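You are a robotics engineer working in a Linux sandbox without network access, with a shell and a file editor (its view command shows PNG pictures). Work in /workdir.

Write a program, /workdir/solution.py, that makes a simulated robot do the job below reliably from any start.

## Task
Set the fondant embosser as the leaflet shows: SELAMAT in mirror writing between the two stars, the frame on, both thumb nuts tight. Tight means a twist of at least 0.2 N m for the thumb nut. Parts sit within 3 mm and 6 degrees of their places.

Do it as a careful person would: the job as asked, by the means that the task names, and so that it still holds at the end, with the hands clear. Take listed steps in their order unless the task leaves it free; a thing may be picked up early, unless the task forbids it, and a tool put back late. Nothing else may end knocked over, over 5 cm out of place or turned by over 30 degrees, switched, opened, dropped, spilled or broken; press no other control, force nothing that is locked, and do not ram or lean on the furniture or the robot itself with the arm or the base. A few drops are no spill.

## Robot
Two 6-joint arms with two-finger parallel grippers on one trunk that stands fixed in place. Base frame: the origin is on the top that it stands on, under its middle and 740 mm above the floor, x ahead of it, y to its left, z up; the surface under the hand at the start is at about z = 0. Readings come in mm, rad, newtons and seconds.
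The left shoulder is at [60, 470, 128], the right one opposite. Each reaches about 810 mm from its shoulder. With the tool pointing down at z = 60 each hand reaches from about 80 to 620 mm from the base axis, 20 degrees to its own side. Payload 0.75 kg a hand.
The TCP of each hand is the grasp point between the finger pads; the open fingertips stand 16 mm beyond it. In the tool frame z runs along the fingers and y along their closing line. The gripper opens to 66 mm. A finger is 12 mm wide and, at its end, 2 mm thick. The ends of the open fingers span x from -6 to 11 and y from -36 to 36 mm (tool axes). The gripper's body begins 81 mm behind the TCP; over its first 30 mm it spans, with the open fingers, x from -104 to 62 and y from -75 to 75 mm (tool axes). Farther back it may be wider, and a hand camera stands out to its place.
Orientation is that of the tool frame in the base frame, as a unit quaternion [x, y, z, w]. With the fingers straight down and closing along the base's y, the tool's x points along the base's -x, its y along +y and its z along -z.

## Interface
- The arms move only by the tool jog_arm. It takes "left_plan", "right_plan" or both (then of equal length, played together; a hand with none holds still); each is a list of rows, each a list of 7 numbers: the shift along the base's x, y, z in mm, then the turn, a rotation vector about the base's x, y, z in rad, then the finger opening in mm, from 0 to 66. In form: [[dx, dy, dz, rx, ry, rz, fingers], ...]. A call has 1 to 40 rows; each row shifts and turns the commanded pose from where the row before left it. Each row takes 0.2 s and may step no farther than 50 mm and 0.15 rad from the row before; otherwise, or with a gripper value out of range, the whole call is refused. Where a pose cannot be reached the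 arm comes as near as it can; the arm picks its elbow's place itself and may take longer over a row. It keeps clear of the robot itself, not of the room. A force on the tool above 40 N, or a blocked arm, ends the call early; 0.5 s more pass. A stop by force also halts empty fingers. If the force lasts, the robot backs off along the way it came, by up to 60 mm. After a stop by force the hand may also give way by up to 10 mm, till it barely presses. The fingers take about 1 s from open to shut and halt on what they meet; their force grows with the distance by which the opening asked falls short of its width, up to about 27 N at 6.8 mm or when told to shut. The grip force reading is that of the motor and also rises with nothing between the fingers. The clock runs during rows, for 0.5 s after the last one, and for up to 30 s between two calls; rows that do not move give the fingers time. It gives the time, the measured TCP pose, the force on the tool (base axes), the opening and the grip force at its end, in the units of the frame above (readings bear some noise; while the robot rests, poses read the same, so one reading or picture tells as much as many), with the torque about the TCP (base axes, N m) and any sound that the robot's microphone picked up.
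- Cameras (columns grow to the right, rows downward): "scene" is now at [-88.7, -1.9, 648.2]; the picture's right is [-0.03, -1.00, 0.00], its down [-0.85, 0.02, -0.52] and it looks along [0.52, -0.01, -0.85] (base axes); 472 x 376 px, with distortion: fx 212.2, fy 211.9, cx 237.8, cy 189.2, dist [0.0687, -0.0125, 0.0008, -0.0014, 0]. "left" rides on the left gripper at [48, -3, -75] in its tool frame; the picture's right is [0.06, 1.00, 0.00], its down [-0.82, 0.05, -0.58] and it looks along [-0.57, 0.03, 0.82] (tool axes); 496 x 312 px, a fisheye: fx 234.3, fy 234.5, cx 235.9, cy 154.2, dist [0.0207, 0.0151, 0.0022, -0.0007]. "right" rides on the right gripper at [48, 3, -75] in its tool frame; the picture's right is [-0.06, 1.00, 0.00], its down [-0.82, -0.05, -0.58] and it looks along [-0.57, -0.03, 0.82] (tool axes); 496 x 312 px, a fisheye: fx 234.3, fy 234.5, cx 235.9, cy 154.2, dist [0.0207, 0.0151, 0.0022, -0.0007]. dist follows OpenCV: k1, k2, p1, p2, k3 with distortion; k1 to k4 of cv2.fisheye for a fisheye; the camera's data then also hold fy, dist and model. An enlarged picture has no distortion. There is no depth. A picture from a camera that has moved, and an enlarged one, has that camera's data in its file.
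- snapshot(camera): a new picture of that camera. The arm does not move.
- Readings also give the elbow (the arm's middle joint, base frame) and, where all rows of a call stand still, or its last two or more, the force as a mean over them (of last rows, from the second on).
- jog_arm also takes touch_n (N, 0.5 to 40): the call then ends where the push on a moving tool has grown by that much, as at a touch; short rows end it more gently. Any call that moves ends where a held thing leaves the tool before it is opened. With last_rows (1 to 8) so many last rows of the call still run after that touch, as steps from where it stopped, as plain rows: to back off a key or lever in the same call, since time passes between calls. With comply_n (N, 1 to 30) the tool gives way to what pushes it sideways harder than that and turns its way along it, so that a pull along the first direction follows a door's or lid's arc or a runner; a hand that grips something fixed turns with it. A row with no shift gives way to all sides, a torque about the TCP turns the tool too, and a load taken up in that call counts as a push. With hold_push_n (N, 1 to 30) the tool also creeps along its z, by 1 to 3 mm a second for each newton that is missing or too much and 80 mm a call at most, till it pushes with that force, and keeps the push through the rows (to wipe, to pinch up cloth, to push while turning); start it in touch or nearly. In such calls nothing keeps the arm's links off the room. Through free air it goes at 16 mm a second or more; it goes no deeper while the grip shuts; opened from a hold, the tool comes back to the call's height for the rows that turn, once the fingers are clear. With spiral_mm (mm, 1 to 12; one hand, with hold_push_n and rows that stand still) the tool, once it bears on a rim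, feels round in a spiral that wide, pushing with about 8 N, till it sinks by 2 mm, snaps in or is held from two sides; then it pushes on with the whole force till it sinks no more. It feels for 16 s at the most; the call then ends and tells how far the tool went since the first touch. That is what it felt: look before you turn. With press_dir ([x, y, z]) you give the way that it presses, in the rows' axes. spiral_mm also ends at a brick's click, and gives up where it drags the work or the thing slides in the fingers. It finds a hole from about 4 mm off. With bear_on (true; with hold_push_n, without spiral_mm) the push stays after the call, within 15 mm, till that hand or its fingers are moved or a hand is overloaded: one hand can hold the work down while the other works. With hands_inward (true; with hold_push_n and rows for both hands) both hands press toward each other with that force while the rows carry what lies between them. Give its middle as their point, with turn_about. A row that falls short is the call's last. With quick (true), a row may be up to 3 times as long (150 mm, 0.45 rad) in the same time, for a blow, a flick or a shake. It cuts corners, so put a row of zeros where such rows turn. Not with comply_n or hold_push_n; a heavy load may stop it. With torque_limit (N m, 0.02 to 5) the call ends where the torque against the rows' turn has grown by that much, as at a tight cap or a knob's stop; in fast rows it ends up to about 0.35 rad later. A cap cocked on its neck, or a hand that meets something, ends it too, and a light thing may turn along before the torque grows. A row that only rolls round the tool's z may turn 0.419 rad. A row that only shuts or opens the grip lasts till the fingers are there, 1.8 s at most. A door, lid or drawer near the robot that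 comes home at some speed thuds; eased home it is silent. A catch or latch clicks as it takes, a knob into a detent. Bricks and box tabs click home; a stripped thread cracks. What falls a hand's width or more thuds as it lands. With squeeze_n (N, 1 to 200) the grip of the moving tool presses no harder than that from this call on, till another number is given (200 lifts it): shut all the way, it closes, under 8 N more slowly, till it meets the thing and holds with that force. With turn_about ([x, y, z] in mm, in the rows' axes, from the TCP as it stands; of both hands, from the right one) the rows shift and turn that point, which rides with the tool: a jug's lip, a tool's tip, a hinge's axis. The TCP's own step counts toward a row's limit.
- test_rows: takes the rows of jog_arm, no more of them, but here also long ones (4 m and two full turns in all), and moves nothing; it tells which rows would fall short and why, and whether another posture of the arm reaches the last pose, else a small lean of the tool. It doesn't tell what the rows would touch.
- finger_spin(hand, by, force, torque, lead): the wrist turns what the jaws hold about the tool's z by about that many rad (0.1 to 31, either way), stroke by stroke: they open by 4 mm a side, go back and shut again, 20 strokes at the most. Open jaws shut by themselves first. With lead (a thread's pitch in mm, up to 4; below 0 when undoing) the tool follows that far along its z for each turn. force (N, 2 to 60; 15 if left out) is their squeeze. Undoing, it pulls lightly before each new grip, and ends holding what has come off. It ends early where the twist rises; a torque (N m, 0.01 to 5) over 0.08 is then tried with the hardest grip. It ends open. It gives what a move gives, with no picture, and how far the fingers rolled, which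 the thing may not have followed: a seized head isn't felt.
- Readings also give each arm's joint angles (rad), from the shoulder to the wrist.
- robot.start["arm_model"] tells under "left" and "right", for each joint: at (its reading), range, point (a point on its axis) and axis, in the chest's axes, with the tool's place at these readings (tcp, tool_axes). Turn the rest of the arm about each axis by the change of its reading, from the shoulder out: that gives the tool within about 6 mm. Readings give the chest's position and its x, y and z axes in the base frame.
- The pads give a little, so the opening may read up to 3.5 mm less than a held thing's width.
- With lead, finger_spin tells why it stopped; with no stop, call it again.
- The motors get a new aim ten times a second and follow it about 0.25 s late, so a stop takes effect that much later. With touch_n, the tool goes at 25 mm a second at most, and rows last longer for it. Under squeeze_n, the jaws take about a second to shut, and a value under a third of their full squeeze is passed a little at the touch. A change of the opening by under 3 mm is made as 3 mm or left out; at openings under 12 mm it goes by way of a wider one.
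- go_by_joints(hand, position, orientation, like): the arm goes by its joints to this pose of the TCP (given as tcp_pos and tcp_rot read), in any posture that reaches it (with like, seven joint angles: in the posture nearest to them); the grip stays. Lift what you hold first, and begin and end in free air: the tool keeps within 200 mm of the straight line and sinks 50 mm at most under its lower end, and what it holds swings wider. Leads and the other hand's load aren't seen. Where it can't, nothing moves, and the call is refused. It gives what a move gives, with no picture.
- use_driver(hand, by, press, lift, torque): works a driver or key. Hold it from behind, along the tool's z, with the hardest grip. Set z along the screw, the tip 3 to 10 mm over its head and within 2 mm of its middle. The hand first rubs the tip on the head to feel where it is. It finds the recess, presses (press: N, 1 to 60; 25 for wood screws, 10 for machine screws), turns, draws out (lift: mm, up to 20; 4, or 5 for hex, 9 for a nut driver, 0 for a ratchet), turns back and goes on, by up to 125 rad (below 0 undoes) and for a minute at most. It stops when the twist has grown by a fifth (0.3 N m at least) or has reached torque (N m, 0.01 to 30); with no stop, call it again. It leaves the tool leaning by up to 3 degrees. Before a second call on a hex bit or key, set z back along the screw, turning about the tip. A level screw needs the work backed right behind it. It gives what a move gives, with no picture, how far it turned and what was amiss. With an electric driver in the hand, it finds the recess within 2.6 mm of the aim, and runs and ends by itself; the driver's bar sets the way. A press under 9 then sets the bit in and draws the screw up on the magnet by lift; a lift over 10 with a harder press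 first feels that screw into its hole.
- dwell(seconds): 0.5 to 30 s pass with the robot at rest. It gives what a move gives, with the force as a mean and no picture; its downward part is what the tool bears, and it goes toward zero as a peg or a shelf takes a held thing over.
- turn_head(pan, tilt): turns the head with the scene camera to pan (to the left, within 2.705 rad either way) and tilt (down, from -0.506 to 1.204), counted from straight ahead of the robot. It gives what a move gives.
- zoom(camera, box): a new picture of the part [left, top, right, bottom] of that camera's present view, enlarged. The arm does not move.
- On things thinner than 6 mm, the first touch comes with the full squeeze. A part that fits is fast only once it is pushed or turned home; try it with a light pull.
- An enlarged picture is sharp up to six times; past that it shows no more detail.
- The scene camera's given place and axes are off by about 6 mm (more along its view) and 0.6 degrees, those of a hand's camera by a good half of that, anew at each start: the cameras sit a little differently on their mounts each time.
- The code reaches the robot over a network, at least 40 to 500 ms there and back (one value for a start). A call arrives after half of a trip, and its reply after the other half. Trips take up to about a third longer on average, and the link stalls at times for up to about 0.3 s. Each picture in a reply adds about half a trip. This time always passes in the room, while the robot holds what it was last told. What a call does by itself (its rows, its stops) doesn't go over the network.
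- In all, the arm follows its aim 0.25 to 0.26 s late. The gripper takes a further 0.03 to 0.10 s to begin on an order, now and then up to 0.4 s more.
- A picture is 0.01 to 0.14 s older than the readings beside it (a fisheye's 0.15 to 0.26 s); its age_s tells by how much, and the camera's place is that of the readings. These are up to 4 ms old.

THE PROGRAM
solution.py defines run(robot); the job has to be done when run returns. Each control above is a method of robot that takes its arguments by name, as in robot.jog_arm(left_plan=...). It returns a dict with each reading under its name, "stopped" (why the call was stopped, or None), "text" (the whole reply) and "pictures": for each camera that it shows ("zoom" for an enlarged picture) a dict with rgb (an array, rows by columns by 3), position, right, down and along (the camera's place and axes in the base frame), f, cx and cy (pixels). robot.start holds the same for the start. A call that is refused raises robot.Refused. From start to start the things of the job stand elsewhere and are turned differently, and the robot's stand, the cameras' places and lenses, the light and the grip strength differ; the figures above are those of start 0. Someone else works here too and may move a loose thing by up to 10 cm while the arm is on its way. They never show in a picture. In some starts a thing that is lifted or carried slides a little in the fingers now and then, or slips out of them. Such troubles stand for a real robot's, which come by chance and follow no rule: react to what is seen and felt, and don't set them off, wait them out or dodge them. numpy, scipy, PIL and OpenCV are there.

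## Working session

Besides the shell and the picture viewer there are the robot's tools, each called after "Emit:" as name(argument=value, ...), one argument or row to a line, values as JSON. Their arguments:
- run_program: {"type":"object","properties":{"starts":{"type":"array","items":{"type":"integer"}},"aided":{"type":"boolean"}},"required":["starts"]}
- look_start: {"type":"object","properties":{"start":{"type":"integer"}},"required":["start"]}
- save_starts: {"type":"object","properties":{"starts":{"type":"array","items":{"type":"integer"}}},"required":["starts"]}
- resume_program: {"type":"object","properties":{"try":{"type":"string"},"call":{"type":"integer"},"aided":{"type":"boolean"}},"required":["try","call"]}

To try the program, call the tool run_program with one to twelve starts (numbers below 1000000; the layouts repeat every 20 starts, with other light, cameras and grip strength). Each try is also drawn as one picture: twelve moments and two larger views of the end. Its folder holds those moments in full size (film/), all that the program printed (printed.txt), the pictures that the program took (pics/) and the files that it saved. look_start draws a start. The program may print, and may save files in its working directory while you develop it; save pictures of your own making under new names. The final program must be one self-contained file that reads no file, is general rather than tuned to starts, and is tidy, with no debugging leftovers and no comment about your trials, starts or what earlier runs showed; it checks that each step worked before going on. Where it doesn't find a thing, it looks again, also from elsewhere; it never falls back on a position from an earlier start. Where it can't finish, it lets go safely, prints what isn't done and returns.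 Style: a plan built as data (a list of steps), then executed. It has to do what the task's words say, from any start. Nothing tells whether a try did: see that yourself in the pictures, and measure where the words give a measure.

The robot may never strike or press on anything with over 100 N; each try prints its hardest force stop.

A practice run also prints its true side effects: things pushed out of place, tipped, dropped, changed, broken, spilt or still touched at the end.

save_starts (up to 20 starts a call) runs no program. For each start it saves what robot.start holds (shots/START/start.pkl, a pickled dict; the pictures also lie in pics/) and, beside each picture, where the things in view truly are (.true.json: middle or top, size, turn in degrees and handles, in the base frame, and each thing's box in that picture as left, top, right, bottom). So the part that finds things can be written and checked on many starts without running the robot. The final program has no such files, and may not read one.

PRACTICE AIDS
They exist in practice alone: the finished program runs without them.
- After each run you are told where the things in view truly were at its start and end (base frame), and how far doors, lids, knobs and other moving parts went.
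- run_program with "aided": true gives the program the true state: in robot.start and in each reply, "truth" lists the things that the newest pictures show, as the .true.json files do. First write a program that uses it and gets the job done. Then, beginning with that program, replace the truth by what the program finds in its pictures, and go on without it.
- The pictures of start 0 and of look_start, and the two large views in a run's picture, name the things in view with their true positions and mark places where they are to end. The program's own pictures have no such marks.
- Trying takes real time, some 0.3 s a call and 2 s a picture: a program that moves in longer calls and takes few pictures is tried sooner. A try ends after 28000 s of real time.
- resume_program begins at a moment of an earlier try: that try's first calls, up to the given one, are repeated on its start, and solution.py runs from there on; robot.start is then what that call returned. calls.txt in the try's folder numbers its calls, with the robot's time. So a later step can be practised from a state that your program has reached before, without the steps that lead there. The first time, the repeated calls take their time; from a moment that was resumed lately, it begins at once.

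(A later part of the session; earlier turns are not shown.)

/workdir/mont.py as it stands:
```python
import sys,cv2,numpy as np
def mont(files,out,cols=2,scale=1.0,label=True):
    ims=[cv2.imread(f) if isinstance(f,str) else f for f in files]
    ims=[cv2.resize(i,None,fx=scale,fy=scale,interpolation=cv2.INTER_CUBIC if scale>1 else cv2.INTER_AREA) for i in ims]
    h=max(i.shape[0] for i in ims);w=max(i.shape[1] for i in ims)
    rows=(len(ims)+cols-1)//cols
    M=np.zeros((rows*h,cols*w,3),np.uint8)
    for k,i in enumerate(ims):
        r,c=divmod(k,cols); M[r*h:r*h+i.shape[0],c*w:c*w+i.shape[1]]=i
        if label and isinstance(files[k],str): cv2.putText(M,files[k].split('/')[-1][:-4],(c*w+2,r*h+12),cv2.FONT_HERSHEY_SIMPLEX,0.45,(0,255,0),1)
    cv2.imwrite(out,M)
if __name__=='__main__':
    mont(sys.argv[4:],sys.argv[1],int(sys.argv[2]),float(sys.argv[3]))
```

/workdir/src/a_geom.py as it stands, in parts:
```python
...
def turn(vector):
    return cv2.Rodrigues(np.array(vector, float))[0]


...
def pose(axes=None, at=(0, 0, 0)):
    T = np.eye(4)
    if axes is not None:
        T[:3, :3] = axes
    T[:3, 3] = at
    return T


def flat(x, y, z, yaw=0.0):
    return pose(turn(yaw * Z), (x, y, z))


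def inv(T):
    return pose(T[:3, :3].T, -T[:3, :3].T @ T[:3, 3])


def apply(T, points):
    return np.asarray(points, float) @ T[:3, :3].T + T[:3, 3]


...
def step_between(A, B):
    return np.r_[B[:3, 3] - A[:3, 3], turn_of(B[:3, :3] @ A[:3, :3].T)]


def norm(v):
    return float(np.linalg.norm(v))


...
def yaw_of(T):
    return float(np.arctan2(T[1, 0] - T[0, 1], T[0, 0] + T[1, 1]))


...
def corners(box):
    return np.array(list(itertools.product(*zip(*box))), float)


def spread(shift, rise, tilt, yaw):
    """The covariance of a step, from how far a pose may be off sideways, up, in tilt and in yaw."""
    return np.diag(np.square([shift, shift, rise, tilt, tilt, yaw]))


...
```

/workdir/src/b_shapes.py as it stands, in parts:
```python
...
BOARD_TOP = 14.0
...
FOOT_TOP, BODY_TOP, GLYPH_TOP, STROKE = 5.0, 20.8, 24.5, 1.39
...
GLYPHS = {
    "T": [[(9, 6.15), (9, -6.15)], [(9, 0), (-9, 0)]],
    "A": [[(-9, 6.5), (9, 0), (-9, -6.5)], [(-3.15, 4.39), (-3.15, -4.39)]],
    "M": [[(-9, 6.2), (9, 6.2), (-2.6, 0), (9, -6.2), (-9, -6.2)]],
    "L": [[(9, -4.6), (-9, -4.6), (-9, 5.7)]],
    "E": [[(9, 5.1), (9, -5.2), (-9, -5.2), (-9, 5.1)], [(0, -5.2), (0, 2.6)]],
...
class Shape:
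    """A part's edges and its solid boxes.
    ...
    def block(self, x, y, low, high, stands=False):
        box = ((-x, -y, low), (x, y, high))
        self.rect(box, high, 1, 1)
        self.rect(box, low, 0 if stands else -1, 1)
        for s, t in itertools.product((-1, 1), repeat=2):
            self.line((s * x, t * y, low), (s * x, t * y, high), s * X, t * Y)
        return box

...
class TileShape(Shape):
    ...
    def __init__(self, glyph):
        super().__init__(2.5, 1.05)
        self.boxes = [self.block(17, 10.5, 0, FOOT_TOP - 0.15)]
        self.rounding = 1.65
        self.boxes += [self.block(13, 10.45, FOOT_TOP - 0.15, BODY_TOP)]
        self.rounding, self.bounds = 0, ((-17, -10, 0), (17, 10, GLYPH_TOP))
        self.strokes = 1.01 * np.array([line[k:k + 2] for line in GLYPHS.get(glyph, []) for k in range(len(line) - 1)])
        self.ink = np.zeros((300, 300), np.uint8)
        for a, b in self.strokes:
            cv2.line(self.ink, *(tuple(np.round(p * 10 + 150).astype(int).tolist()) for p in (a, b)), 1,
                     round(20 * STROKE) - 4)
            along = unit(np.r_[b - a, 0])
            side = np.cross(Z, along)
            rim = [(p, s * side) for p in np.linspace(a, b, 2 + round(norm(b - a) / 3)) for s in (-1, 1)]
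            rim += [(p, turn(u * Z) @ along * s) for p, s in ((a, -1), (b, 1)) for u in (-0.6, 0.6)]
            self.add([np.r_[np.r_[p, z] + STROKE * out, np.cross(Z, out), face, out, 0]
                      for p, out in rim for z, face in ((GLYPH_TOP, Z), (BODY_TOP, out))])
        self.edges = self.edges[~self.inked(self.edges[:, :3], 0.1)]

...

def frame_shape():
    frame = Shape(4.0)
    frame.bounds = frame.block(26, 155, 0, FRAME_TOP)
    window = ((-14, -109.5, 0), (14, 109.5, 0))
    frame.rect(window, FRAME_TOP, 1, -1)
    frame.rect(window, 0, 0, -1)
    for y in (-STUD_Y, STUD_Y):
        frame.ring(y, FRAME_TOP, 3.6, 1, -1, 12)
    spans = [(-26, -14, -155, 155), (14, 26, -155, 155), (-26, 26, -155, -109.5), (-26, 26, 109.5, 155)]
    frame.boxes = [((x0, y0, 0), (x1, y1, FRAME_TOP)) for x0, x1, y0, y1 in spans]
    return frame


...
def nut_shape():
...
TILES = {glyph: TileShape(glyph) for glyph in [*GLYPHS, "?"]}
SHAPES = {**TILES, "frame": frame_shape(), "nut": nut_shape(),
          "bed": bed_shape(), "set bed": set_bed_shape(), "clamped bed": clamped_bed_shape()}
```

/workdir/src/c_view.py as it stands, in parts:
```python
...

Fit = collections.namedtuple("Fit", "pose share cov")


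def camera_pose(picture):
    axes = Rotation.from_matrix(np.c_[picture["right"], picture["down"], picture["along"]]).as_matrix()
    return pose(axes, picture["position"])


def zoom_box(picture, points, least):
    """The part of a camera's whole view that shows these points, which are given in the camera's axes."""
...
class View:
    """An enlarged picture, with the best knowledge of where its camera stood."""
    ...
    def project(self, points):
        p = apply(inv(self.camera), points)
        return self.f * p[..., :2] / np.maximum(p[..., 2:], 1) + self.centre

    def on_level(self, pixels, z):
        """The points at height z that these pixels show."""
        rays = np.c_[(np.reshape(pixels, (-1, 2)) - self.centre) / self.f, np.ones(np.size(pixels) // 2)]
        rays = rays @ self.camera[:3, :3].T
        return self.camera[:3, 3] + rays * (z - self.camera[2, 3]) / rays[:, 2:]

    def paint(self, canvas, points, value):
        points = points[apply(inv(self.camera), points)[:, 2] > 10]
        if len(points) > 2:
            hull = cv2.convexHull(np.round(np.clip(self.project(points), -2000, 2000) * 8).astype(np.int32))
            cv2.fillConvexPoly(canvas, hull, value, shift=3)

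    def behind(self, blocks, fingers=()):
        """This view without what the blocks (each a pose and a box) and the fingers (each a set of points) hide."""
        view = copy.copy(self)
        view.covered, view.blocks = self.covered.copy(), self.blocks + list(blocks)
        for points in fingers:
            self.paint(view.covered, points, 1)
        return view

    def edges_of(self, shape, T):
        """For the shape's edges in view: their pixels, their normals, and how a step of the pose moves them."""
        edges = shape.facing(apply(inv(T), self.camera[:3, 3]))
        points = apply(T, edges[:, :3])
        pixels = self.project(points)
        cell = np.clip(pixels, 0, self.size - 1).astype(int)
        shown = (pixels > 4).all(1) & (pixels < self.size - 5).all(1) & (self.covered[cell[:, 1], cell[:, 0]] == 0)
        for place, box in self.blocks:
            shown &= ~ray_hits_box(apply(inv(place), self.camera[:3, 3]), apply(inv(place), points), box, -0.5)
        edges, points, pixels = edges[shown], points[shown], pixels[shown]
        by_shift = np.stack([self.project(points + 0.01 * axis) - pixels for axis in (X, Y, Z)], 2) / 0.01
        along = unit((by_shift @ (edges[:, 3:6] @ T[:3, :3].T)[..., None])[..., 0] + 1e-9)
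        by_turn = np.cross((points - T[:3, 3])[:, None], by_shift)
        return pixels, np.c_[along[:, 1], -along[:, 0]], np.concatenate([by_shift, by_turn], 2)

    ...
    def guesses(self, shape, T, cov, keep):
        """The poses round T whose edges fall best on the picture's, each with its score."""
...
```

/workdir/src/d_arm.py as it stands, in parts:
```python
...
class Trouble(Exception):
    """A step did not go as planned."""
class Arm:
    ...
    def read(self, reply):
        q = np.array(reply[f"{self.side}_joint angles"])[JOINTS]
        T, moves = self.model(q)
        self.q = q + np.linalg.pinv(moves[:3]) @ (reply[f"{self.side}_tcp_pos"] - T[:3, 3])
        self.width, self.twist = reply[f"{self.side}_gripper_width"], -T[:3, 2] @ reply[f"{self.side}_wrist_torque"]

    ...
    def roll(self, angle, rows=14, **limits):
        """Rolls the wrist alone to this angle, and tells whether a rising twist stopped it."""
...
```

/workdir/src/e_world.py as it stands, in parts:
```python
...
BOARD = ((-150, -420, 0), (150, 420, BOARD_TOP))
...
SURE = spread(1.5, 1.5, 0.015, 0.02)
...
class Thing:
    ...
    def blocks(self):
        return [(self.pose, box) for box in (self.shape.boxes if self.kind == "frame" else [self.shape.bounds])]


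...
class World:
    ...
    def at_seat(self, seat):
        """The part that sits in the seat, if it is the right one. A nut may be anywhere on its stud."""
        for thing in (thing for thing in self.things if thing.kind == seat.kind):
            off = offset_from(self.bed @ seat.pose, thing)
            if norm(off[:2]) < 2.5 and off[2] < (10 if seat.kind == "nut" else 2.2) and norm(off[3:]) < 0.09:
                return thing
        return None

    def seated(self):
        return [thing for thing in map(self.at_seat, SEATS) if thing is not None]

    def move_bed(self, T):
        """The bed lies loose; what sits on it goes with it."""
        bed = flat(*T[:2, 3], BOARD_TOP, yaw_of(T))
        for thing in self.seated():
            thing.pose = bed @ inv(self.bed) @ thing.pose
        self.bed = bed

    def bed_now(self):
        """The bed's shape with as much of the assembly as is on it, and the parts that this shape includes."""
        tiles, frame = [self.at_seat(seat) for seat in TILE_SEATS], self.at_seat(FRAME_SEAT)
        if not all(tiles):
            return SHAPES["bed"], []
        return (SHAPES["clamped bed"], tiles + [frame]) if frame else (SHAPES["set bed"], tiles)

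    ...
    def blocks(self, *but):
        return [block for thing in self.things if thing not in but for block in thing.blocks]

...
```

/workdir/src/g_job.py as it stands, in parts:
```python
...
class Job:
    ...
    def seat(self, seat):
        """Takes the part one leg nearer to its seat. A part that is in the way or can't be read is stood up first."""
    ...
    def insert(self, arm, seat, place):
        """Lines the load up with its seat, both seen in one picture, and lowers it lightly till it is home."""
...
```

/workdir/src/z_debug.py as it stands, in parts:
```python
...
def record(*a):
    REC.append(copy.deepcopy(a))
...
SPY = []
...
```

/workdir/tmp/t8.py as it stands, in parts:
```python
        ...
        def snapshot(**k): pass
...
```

```bash
cd /workdir
python3 - <<'E'
p='src/b_shapes.py'; s=open(p).read()
s=s.replace('''        self.ink = np.zeros((300, 300), np.uint8)
''','''        self.ink, self.bars = np.zeros((300, 300), np.uint8), []
''')
s=s.replace('''            rim = [(p, s * side) for p in np.linspace''','''            self.bars.append(np.array([np.r_[p, z] + STROKE * (s * side + 0.7 * t * along) for p, t in ((a, -1), (b, 1))
                                       for s in (-1, 1) for z in (BODY_TOP, GLYPH_TOP)]))
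            rim = [(p, s * side) for p in np.linspace''')
s=s.replace('''def frame_shape():''','''def board_shape():
    board = Shape(12.0)
    board.bounds = board.block(150, 420, 0, BOARD_TOP, True)
    board.boxes = [board.bounds]
    return board


def frame_shape():''')
s=s.replace('''"frame": frame_shape(), "nut": nut_shape(),
''','''"frame": frame_shape(), "nut": nut_shape(), "board": board_shape(),
''')
open(p,'w').write(s)

p='src/c_view.py'; s=open(p).read()
s=s.replace('''    def edges_of(self, shape, T):''','''    def from_above(self, z):
        """The level z as it would look from far above, at 2 mm a pixel."""
        picture = {"rgb": np.zeros((300, 600, 3), np.uint8), "f": 5000, "cx": 300, "cy": 150}
        camera = pose(np.c_[-Y, -X, -Z], (330, 0, z + 10000))
        frame = np.float32([(0, 0), (600, 0), (600, 300), (0, 300)])
        warp = cv2.getPerspectiveTransform(np.float32(self.project(View(picture, camera).on_level(frame, z))), frame)
        rgb = cv2.warpPerspective(cv2.blur(self.rgb, (3, 3)), warp, (600, 300), borderMode=cv2.BORDER_REPLICATE)
        return View({**picture, "rgb": rgb}, camera)

    def tint(self, channel, other):
        return np.log(self.image[..., channel] / self.image[..., other])

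    @functools.cached_property
    def purple(self):
        return np.clip(2 * self.tint(BLUE, GREEN) + 0.2, 0, 1)

    def read_glyph(self, T):
        """The glyph and the pose that best explain the purple on a tile, and how much of it they explain."""
        outline = self.project(apply(T, corners(TILES["?"].bounds)))
        low, high = np.clip([outline.min(0) - 2, outline.max(0) + 3], 0, self.size).astype(int)
        window, tile = np.s_[low[1]:high[1], low[0]:high[0]], np.zeros_like(self.covered)
        self.paint(tile, apply(T, corners(TILES["?"].bounds)), 1)
        counts, area = (tile > self.covered)[window], (self.f / norm(self.camera[:3, 3] - T[:3, 3])) ** 2
        readings = []
        for glyph, turned in itertools.product(GLYPHS, (T, T @ flat(0, 0, 0, np.pi))):
            tile[window] = 0
            for bar in TILES[glyph].bars:
                self.paint(tile, apply(turned, bar), 1)
            if apply(inv(T), self.camera[:3, 3])[2] < BODY_TOP:
                for box in TILES[glyph].boxes:
                    self.paint(tile, apply(T, corners(box)), 0)
            misfit = np.sum(counts * (tile[window] - self.purple[window]) ** 2) / area
            readings.append((misfit, glyph, turned))
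        misfit, glyph, T = min(readings, key=lambda reading: reading[0])
        rivals = [m for m, g, turned in readings if g != glyph or turned is not T and glyph not in "S*"]
        return glyph if min(rivals) > 1.2 * misfit + 10 else "?", T, misfit, min(rivals)

    def edges_of(self, shape, T):''')
s=s.replace('''Fit = collections.namedtuple("Fit", "pose share cov")
''','''Fit = collections.namedtuple("Fit", "pose share cov")
RED, GREEN, BLUE = range(3)
''')
open(p,'w').write(s)
E
cat > src/f_survey.py <<'E'
# ---------------------------------------------------------------- finding everything with the scene camera

FIELD = ((80, -600, 0), (600, 600, 40))
MIDDLE = (325, 0)


def largest_patch(mask):
    count, labels, stats, _ = cv2.connectedComponentsWithStats(mask.astype(np.uint8))
    return np.argwhere(labels == 1 + stats[1:, 4].argmax())[:, ::-1] if count > 1 else np.zeros((0, 2), int)


class Surveyor:
    def __init__(self, robot, world):
        self.robot, self.world, self.correction = robot, world, np.eye(4)

    def panorama(self):
        """One large picture of the field, put together from enlarged ones."""
        if self.world.board is None:
            self.robot.turn_head(pan=0.0, tilt=1.0)
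        lens = self.robot.snapshot(camera="scene")["pictures"]["scene"]
        points, f = apply(inv(camera_pose(lens)), corners(FIELD)), 1300
        left, top, right, bottom = zoom_box(lens, points, 0)
        outline = f * points[:, :2] / points[:, 2:]
        origin, size = outline.min(0), np.ptp(outline, axis=0).astype(int).tolist()
        rgb = np.zeros((size[1], size[0], 3), np.uint8)
        for y in np.linspace(top, bottom - 63, 2 + (bottom - top - 64) // 58).astype(int).tolist():
            for x in np.linspace(left, right - 79, 2 + (right - left - 80) // 74).astype(int).tolist():
                part = self.robot.zoom(camera="scene", box=[x, y, x + 79, y + 63])["pictures"]["zoom"]
                scale = f / part["f"]
                warp = np.c_[scale * np.eye(2), -scale * np.array([part["cx"], part["cy"]]) - origin]
                cv2.warpAffine(part["rgb"], warp, size, rgb, cv2.INTER_LINEAR, cv2.BORDER_TRANSPARENT)
        picture = {"rgb": rgb, "f": f, "cx": -origin[0], "cy": -origin[1]}
        record("pano", {**part, **picture, "rgb": cv2.imencode(".png", rgb)[1]}, self.world, SPY[0].truth)  # DBG
        return View(picture, self.correction @ camera_pose(lens))

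    def find_flat(self, view, shape, z, cov):
        """Seeks a large thing that lies at height z anywhere on the table, first as seen from above."""
        top = view.from_above(z + BOARD_TOP)
        found = [guess for yaw in np.arange(-4, 5) * 0.3
                 for guess in top.guesses(shape, flat(*MIDDLE, z, yaw), spread(70, 0.1, 1e-4, 0.12), 3)]
        fits = [top.fit(shape, T, spread(8, 0.1, 1e-4, 0.03), 2) for _, T in sorted(found, key=lambda f: -f[0])[:8]]
        fits = sorted(fits, key=lambda fit: -fit.share)[:3]
        return max((view.fit(shape, fit.pose, cov) for fit in fits), key=lambda fit: fit.share)

    def find_board(self, view):
        """The board is known to lie level, so it also tells how the camera truly sits."""
        fit = self.find_flat(view, SHAPES["board"], 0, spread(6, 8, 0.015, 0.01))
        note("board", fit.share, step_between(np.eye(4), fit.pose))  # DBG
        if fit.share < 0.45:
            raise Trouble("the board is nowhere to be seen")
        self.world.board = flat(*fit.pose[:2, 3], 0, yaw_of(fit.pose))
        self.correction = self.world.board @ inv(fit.pose)
        view.camera = self.correction @ view.camera

    def find_bed(self, view):
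        world, (shape, parts) = self.world, self.world.bed_now()
        view, fit = view.behind(world.blocks(*parts) if parts else [b for t in world.seated() for b in t.blocks]), None
        if world.bed is not None:
            fit = view.fit(shape, world.bed, spread(4, 0.5, 0.002, 0.03))
        if fit is None or fit.share < 0.5:
            fit = self.find_flat(view, shape, BOARD_TOP, spread(3, 0.5, 0.002, 0.015))
        note("bed", fit.share, step_between(np.eye(4), fit.pose))  # DBG
        if fit.share < 0.35:
            raise Trouble("the bed is nowhere to be seen")
        world.move_bed(fit.pose)

    def find_leaflet(self, view):
        """The leaflet is the one large white thing; it leans back from its lower edge."""
        board = np.zeros_like(view.covered)
        view.paint(board, apply(self.world.board, corners(BOARD)), 1)
        blue, tint = view.image[..., BLUE], view.tint(BLUE, RED)
        white = (tint > np.median(tint[board > 0]) + 0.2) & (blue > np.median(blue[board > 0])) & (board == 0)
        white = cv2.morphologyEx(white.astype(np.uint8), cv2.MORPH_CLOSE, np.ones((7, 7)))
        patch = largest_patch(cv2.morphologyEx(white, cv2.MORPH_OPEN, np.ones((9, 70))))
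        if len(patch) > 5000:
            ends = view.on_level(cv2.approxPolyDP(cv2.convexHull(patch), 4, True), 0)
            a, b = min(zip(ends, np.roll(ends, 1, 0)), key=lambda e: (e[0] + e[1])[0] - norm(e[0] - e[1]))
            foot = flat(*(a + b) / 2, np.arctan((a - b)[0] / (b - a)[1]))
            self.world.leaflet = foot @ pose(turn(0.35 * Y)), ((0, -220, 0), (100, 220, 285))
E
cat > tmp/s2.py <<'E'
import sys; sys.path.insert(0,'/workdir')
from dev import *
import builtins
def note(*a): print(*[np.round(x, 2) if isinstance(x, float) else np.r_[x[:3], np.degrees(x[3:])] if isinstance(x, np.ndarray) and x.shape == (6,) else x for x in a])
import dev; dev.note=note; dev.record=lambda *a:None
for run in ['029_start2','030_start2']+['031_start%d'%s for s in (23,25,26,27,30,37)]:
    d=pickle.load(open(f'runs/{run}/pano.pkl','rb')); p=d['pano']
    k=1300/p['f']; p={**p,'rgb':cv2.resize(p['rgb'],None,fx=k,fy=k),'f':1300,'cx':(p['cx']+.5)*k-.5,'cy':(p['cy']+.5)*k-.5}
    v=View(p,camera_pose(p)); w=World(); S=Surveyor(None,w); t=time.time()
    print(run,d['pano']['f'],[(x['centre'][:2],x['yaw']) for x in d['first'][-3:]])
    S.find_board(v); S.find_bed(v); S.find_leaflet(v)
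    print('leaflet',apply(w.leaflet[0],(0,0,0))+97*turn(yaw_of(w.leaflet[0])*Z)@X,np.degrees(yaw_of(w.leaflet[0]))-90,time.time()-t)
E
python3 - <<'E'
p='/workdir/src/e_world.py'; s=open(p).read()
s=s.replace('''        for thing in (thing for thing in self.things if thing.kind == seat.kind):''','''        for thing in (thing for thing in self.things if thing.kind == seat.kind and thing.doubt is SURE):''')
open(p,'w').write(s)
E
python3 tmp/s2.py
```

```text
029_start2 1167.6 [([305.0, 15.0], -90.0), ([325.0, 15.0], -90.0), ([605.0, 60.0], -87.0)]
board 0.82 [329.75   7.39  -8.13  -0.42   0.15  -0.09]
bed 0.7 [310.13   7.58  14.2    0.02  -0.06  -0.1 ]
leaflet [618.6   52.27   0.  ] -87.4710812268178 3.4958903789520264
030_start2 1167.6 [([305.0, 15.0], -90.0), ([325.0, 15.0], -90.0), ([605.0, 60.0], -87.0)]
board 0.83 [329.74   7.5   -8.17  -0.44   0.13  -0.12]
bed 0.54 [310.62   7.44  14.26   0.01  -0.14  -0.11]
leaflet [618.48  52.54   0.  ] -87.48905705449404 3.3711862564086914
031_start23 1401.0 [([305.0, -35.0], -90.0), ([325.0, -35.0], -90.0), ([626.0, -64.0], -80.0)]
board 0.81 [324.71 -43.34   0.22   0.05   0.12  -0.44]
bed 0.8 [305.59 -43.22  13.85   0.04  -0.02  -0.45]
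leaflet [637.06 -98.26   0.  ] -79.94570359321393 3.2005374431610107
031_start25 1110.6 [([305.0, -35.0], -90.0), ([325.0, -35.0], -90.0), ([612.0, -69.0], -95.0)]
board 0.71 [322.4  -26.96  -7.5    0.22   0.17  -0.12]
bed 0.8 [303.34 -27.35  13.75   0.03  -0.09  -0.13]
leaflet [619.04 -39.     0.  ] -95.46088037513263 3.4834728240966797
031_start26 1266.6 [([305.0, -35.0], -90.0), ([325.0, -35.0], -90.0), ([628.0, -102.0], -86.0)]
board 0.7 [323.97 -28.56 -10.2    0.17   0.32  -0.14]
bed 0.81 [304.79 -28.9   13.84   0.04  -0.05  -0.12]
leaflet [636.27 -98.57   0.  ] -86.55239259889929 3.2695913314819336
031_start27 1278.6 [([305.0, -35.0], -90.0), ([325.0, -35.0], -90.0), ([596.0, 8.0], -90.0)]
board 0.76 [331.04 -43.28 -10.14  -0.06  -0.23  -0.52]
bed 0.79 [311.92 -42.88  13.85   0.01  -0.01  -0.56]
leaflet [609.86  -2.95   0.  ] -90.51324384100064 3.1644234657287598
031_start30 1196.4 [([305.0, -35.0], -90.0), ([325.0, -35.0], -90.0), ([613.0, -152.0], -83.0)]
board 0.82 [322.48 -37.44  -9.88   0.19  -0.04  -0.16]
bed 0.81 [303.26 -37.5   13.74   0.03  -0.04  -0.17]
leaflet [ 620.4  -181.79    0.  ] -83.16143878870803 3.1082117557525635
031_start37 1321.1999999999998 [([305.0, 15.0], -90.0), ([325.0, 15.0], -90.0), ([602.0, 54.0], -94.0)]
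board 0.72 [316.77  28.68  -8.37   0.03   2.21   0.16]
bed 0.69 [295.45  15.33  14.18   0.    -0.01   0.13]
leaflet [603.5   56.03   0.  ] -93.18815226569384 3.1383347511291504
```

```bash
cd /workdir && wc -l src/*
```

```text
  109 src/a_geom.py
  209 src/b_shapes.py
  190 src/c_view.py
  295 src/d_arm.py
  255 src/e_world.py
   79 src/f_survey.py
  281 src/g_job.py
   42 src/z_debug.py
 1460 total
```

```bash
cd /workdir && cat src/a_geom.py src/b_shapes.py
```

```text
"""Sets the fondant embosser: nine tiles in the leaflet's order, the clamp frame, both thumb nuts.

Lengths are in mm and angles in rad. A pose is a 4 x 4 matrix.
"""
import collections
import copy
import functools
import itertools

import cv2
import numpy as np
from scipy.spatial.transform import Rotation

X, Y, Z = np.eye(3)


# ---------------------------------------------------------------- geometry

def turn(vector):
    return cv2.Rodrigues(np.array(vector, float))[0]


def turn_of(matrix):
    return Rotation.from_matrix(matrix[:3, :3]).as_rotvec()


def pose(axes=None, at=(0, 0, 0)):
    T = np.eye(4)
    if axes is not None:
        T[:3, :3] = axes
    T[:3, 3] = at
    return T


def flat(x, y, z, yaw=0.0):
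    return pose(turn(yaw * Z), (x, y, z))


def inv(T):
    return pose(T[:3, :3].T, -T[:3, :3].T @ T[:3, 3])


def apply(T, points):
    return np.asarray(points, float) @ T[:3, :3].T + T[:3, 3]


def moved(T, step):
    """The pose shifted by step[:3] and turned about its own origin by step[3:], in the outer axes."""
    step = np.r_[step, np.zeros(6 - len(step))]
    return pose(turn(step[3:]) @ T[:3, :3], T[:3, 3] + step[:3])


def raised(T, height):
    return moved(T, (0, 0, height))


def step_between(A, B):
    return np.r_[B[:3, 3] - A[:3, 3], turn_of(B[:3, :3] @ A[:3, :3].T)]


def norm(v):
    return float(np.linalg.norm(v))


def unit(v):
    return np.asarray(v, float) / np.linalg.norm(v, axis=-1, keepdims=True)


def wrap(angle):
    return (angle + np.pi) % (2 * np.pi) - np.pi


def yaw_of(T):
    return float(np.arctan2(T[1, 0] - T[0, 1], T[0, 0] + T[1, 1]))


def tilt_of(T):
    return float(np.arccos(np.clip(T[2, 2], -1, 1)))


def corners(box):
    return np.array(list(itertools.product(*zip(*box))), float)


def spread(shift, rise, tilt, yaw):
    """The covariance of a step, from how far a pose may be off sideways, up, in tilt and in yaw."""
    return np.diag(np.square([shift, shift, rise, tilt, tilt, yaw]))


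def carried(cov, lever):
    """The covariance of a step, taken over to a point that lies by the lever from the first."""
    A = np.eye(6)
    A[:3, 3:] = np.cross(np.eye(3), lever).T
    return A @ cov @ A.T


def box_gap(points, box):
    """How far each point lies outside the box (low corner, high corner); below 0 inside it."""
    out = np.maximum(np.subtract(box[0], points), np.subtract(points, box[1]))
    return np.linalg.norm(np.maximum(out, 0), axis=-1) + np.minimum(out.max(-1), 0)


def ray_hits_box(eye, points, box, margin=0.2):
    """Which of the points the box hides from the eye."""
    ray = points - eye
    ray = np.where(np.abs(ray) < 1e-9, 1e-9, ray)
    a, b = (np.add(box[0], margin) - eye) / ray, (np.subtract(box[1], margin) - eye) / ray
    enter, leave = np.minimum(a, b).max(1), np.maximum(a, b).min(1)
    return (enter < leave) & (enter < 1) & (leave > 0)
# ---------------------------------------------------------------- what the parts look like

TEXT = "SELAMAT"
ROW = f"*{TEXT[::-1]}*"
BOARD_TOP = 14.0
PITCH, POCKET_FLOOR, PLATE_TOP = 24.6, 12.0, 16.0
STUD_Y, STUD_TOP = 138.4, 41.0
FOOT_TOP, BODY_TOP, GLYPH_TOP, STROKE = 5.0, 20.8, 24.5, 1.39
FRAME_TOP, NUT_TOP = 8.0, 20.0
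FRAME_LEVEL = POCKET_FLOOR + FOOT_TOP
NUT_LEVEL = FRAME_LEVEL + FRAME_TOP

S_HALF = [(6.4, 5.5), (9, 3.05), (9, -3.05), (5.8, -5.5), (1.8, -4.3)]
GLYPHS = {
    "T": [[(9, 6.15), (9, -6.15)], [(9, 0), (-9, 0)]],
    "A": [[(-9, 6.5), (9, 0), (-9, -6.5)], [(-3.15, 4.39), (-3.15, -4.39)]],
    "M": [[(-9, 6.2), (9, 6.2), (-2.6, 0), (9, -6.2), (-9, -6.2)]],
    "L": [[(9, -4.6), (-9, -4.6), (-9, 5.7)]],
    "E": [[(9, 5.1), (9, -5.2), (-9, -5.2), (-9, 5.1)], [(0, -5.2), (0, 2.6)]],
    "S": [S_HALF + [(-x, -y) for x, y in S_HALF[::-1]]],
    "*": [[(6.73, 0), (-6.73, 0)], [(3.37, 5.83), (-3.37, -5.83)], [(3.37, -5.83), (-3.37, 5.83)]],
}


class Shape:
    """A part's edges and its solid boxes.

    An edge sample holds a point, the edge's direction, the normals of the two faces that meet there, whether it
    shows only as an outline, and the radius with which it is rounded.
    """

    def __init__(self, spacing, rounding=0.0):
        self.spacing, self.rounding, self.boxes, self.edges = spacing, rounding, [], np.zeros((0, 14))

    def line(self, a, b, face, other, outline=False, spacing=None):
        a, b = np.array(a, float), np.array(b, float)
        count = max(1, round(norm(b - a) / (spacing or self.spacing)))
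        self.add([np.r_[a + (b - a) * (0.05 + 0.9 * (k + 0.5) / count), unit(b - a), face, other, outline]
                  for k in range(count)])

    def add(self, samples):
        self.edges = np.vstack([self.edges, *(np.r_[s, self.rounding * (s[6:9] @ s[9:12] < 0.5)] for s in samples)])

    def rect(self, box, z, up, out):
        """The box's rim at height z, between a face that looks up (1) or down and sides that look out (1) or in."""
        (x0, y0, _), (x1, y1, _) = box
        for a, b, side in (((x0, y0), (x1, y0), -Y), ((x0, y1), (x1, y1), Y), ((x0, y0), (x0, y1), -X),
                           ((x1, y0), (x1, y1), X)):
            self.line((*a, z), (*b, z), up * Z if up else out * side, out * side)

    def block(self, x, y, low, high, stands=False):
        box = ((-x, -y, low), (x, y, high))
        self.rect(box, high, 1, 1)
        self.rect(box, low, 0 if stands else -1, 1)
        for s, t in itertools.product((-1, 1), repeat=2):
            self.line((s * x, t * y, low), (s * x, t * y, high), s * X, t * Y)
        return box

    def ring(self, y, z, radius, up, out, count):
        for a in np.arange(count) * 2 * np.pi / count:
            side = turn(a * Z) @ X
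            self.add([np.r_[radius * side + (0, y, z), np.cross(Z, side), up * Z if up else out * side, out * side, 0]])

    def barrel(self, y, low, high, radius):
        for a in np.arange(24) * np.pi / 12:
            left, side, right = (turn((a + k * np.pi / 24) * Z) @ X for k in (-1, 0, 1))
            self.line(radius * side + (0, y, low), radius * side + (0, y, high), left, right, True, 2.5)

    def hidden(self, eye, points):
        return np.any([ray_hits_box(eye, points, box) for box in self.boxes] + [np.zeros(len(points), bool)], 0)

    def facing(self, eye):
        """The edge samples that can be seen from the eye, which is given in the part's own axes."""
        sight = unit(eye - self.edges[:, :3])
        one, other = ((sight * self.edges[:, k:k + 3]).sum(1) for k in (6, 9))
        edges, parts = self.edges.copy(), np.where(one * other < 0, np.abs([other, one]), 1)[..., None]
        bulge = unit(parts[0] * edges[:, 6:9] + parts[1] * edges[:, 9:12])
        edges[:, :3] += edges[:, 13:] * (bulge - edges[:, 6:9] - edges[:, 9:12])
        shown = np.where(edges[:, 12] > 0, one * other < 0, np.maximum(one, other) > 0.03)
        shown[shown] = ~self.hidden(eye, self.edges[shown, :3])
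        return edges[shown]


class TileShape(Shape):
    """The origin is under the foot's middle, x runs toward the glyph's head."""

    def __init__(self, glyph):
        super().__init__(2.5, 1.05)
        self.boxes = [self.block(17, 10.5, 0, FOOT_TOP - 0.15)]
        self.rounding = 1.65
        self.boxes += [self.block(13, 10.45, FOOT_TOP - 0.15, BODY_TOP)]
        self.rounding, self.bounds = 0, ((-17, -10, 0), (17, 10, GLYPH_TOP))
        self.strokes = 1.01 * np.array([line[k:k + 2] for line in GLYPHS.get(glyph, []) for k in range(len(line) - 1)])
        self.ink, self.bars = np.zeros((300, 300), np.uint8), []
        for a, b in self.strokes:
            cv2.line(self.ink, *(tuple(np.round(p * 10 + 150).astype(int).tolist()) for p in (a, b)), 1,
                     round(20 * STROKE) - 4)
            along = unit(np.r_[b - a, 0])
            side = np.cross(Z, along)
            self.bars.append(np.array([np.r_[p, z] + STROKE * (s * side + 0.7 * t * along) for p, t in ((a, -1), (b, 1))
                                       for s in (-1, 1) for z in (BODY_TOP, GLYPH_TOP)]))
            rim = [(p, s * side) for p in np.linspace(a, b, 2 + round(norm(b - a) / 3)) for s in (-1, 1)]
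            rim += [(p, turn(u * Z) @ along * s) for p, s in ((a, -1), (b, 1)) for u in (-0.6, 0.6)]
            self.add([np.r_[np.r_[p, z] + STROKE * out, np.cross(Z, out), face, out, 0]
                      for p, out in rim for z, face in ((GLYPH_TOP, Z), (BODY_TOP, out))])
        self.edges = self.edges[~self.inked(self.edges[:, :3], 0.1)]

    def inked(self, points, extra=0.0):
        cell = np.clip(np.round(points[..., :2] * 10 + 150).astype(int), 0, 299)
        level = np.abs(points[..., 2] - (BODY_TOP + GLYPH_TOP) / 2) < (GLYPH_TOP - BODY_TOP) / 2 + extra
        return level & (self.ink[cell[..., 1], cell[..., 0]] > 0)

    def hidden(self, eye, points):
        rays = points + unit(eye - points) * np.array([0.6, 1.3, 2.2, 3.3, 4.8, 6.8, 9.3, 12])[:, None, None]
        return super().hidden(eye, points) | self.inked(rays).any(0)


def bed_shape():
    """The origin is under the bed's middle; its FRONT label lies toward -x."""
    bed = Shape(4.0)
    bed.bounds = ((-40, -160, 0), (40, 160, PLATE_TOP))
    bed.rect(((-38.5, -30, 0), (-29.8, 30, 0)), POCKET_FLOOR, 1, 1)
    bed.rounding, bed.boxes = 1.35, [((-39.7, -160, 0), (39.7, 160, POCKET_FLOOR))]
    bed.rect(bed.boxes[0], POCKET_FLOOR, 1, 1)
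    bed.rounding = 0.75
    bed.block(28.2, 155.7, POCKET_FLOOR, PLATE_TOP + 0.1, True)
    walls = [-155.5]
    for y in np.arange(-4, 5) * PITCH:
        pocket = ((-17.7, y - 10.65, 0), (17.7, y + 10.65, 0))
        bed.rect(pocket, PLATE_TOP + 0.1, 1, -1)
        bed.rect(pocket, POCKET_FLOOR - 0.15, 0, -1)
        walls += [y - 10.65, y + 10.65]
    spans = [(-28, 28, a, b) for a, b in np.reshape(walls + [155.5], (-1, 2))]
    spans += [(-28, -17.7, -155.5, 155.5), (17.7, 28, -155.5, 155.5)]
    bed.boxes += [((x0, y0, POCKET_FLOOR - 1), (x1, y1, PLATE_TOP)) for x0, x1, y0, y1 in spans]
    for y in (-STUD_Y, STUD_Y):
        bed.barrel(y, PLATE_TOP + 2, STUD_TOP - 1, 3.0)
    return bed


def set_bed_shape():
    """The bed with all its tiles, whose tops show through the frame's window."""
    bed = bed_shape()
    for k, glyph in enumerate(ROW):
        tile, at = TILES[glyph], np.array([0, (4 - k) * PITCH, POCKET_FLOOR])
        tops = tile.edges[(tile.edges[:, 2] >= BODY_TOP) & (tile.edges[:, 8] == 1)]
        bed.edges = np.vstack([bed.edges, tops[::2] + np.r_[at, np.zeros(11)]])
        bed.boxes += [box + at for box in tile.boxes]
    return bed


def board_shape():
    board = Shape(12.0)
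    board.bounds = board.block(150, 420, 0, BOARD_TOP, True)
    board.boxes = [board.bounds]
    return board


def frame_shape():
    frame = Shape(4.0)
    frame.bounds = frame.block(26, 155, 0, FRAME_TOP)
    window = ((-14, -109.5, 0), (14, 109.5, 0))
    frame.rect(window, FRAME_TOP, 1, -1)
    frame.rect(window, 0, 0, -1)
    for y in (-STUD_Y, STUD_Y):
        frame.ring(y, FRAME_TOP, 3.6, 1, -1, 12)
    spans = [(-26, -14, -155, 155), (14, 26, -155, 155), (-26, 26, -155, -109.5), (-26, 26, 109.5, 155)]
    frame.boxes = [((x0, y0, 0), (x1, y1, FRAME_TOP)) for x0, x1, y0, y1 in spans]
    return frame


def clamped_bed_shape():
    bed, frame = set_bed_shape(), frame_shape()
    bed.edges = np.vstack([bed.edges, frame.edges + np.r_[FRAME_LEVEL * Z, np.zeros(11)]])
    bed.boxes += [box + FRAME_LEVEL * Z for box in frame.boxes]
    return bed


def nut_shape():
    nut = Shape(2.5)
    nut.bounds = ((-13.5, -13.5, 0), (13.5, 13.5, NUT_TOP))
    nut.ring(0, NUT_TOP, 13.1, 1, 1, 48)
    nut.ring(0, NUT_TOP, 3.15, 1, -1, 24)
    nut.ring(0, 8, 13.1, -1, 1, 48)
    nut.barrel(0, 8, NUT_TOP, 13.3)
    nut.boxes = [((-9, -9, 8), (9, 9, NUT_TOP))]
    return nut


def fingertip_shape(opening):
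    """The fingertips' outline as the hand's camera sees it, in the tool's axes."""
    tips = Shape(0.6)
    for s in (-1, 1):
        line = [(x, s * (opening / 2 + y), z) for x, y, z in
                ((10.8, 5.0, 5.5), (8.74, 0.07, 16.17), (-1.55, 0, 15.82), (-7.5, 1.65, -0.8))]
        for a, b in zip(line, line[1:]):
            tips.line(a, b, -Z, -Z)
    return tips


def finger_points(opening, depths=(0, 5, 10, 16, 24, 34, 48, 64, 80, 97)):
    """For each finger, points on its edges at these distances from its tip, in the tool's axes."""
    return [np.array([(x, s * (opening / 2 + y), 16 - d) for d in depths for y in (0, 2 + 0.36 * d)
                      for x in np.linspace(-1.6 - 0.36 * d, 8.8 + 0.2 * d, 3)]) for s in (-1, 1)]


TILES = {glyph: TileShape(glyph) for glyph in [*GLYPHS, "?"]}
SHAPES = {**TILES, "frame": frame_shape(), "nut": nut_shape(), "board": board_shape(),
          "bed": bed_shape(), "set bed": set_bed_shape(), "clamped bed": clamped_bed_shape()}
```

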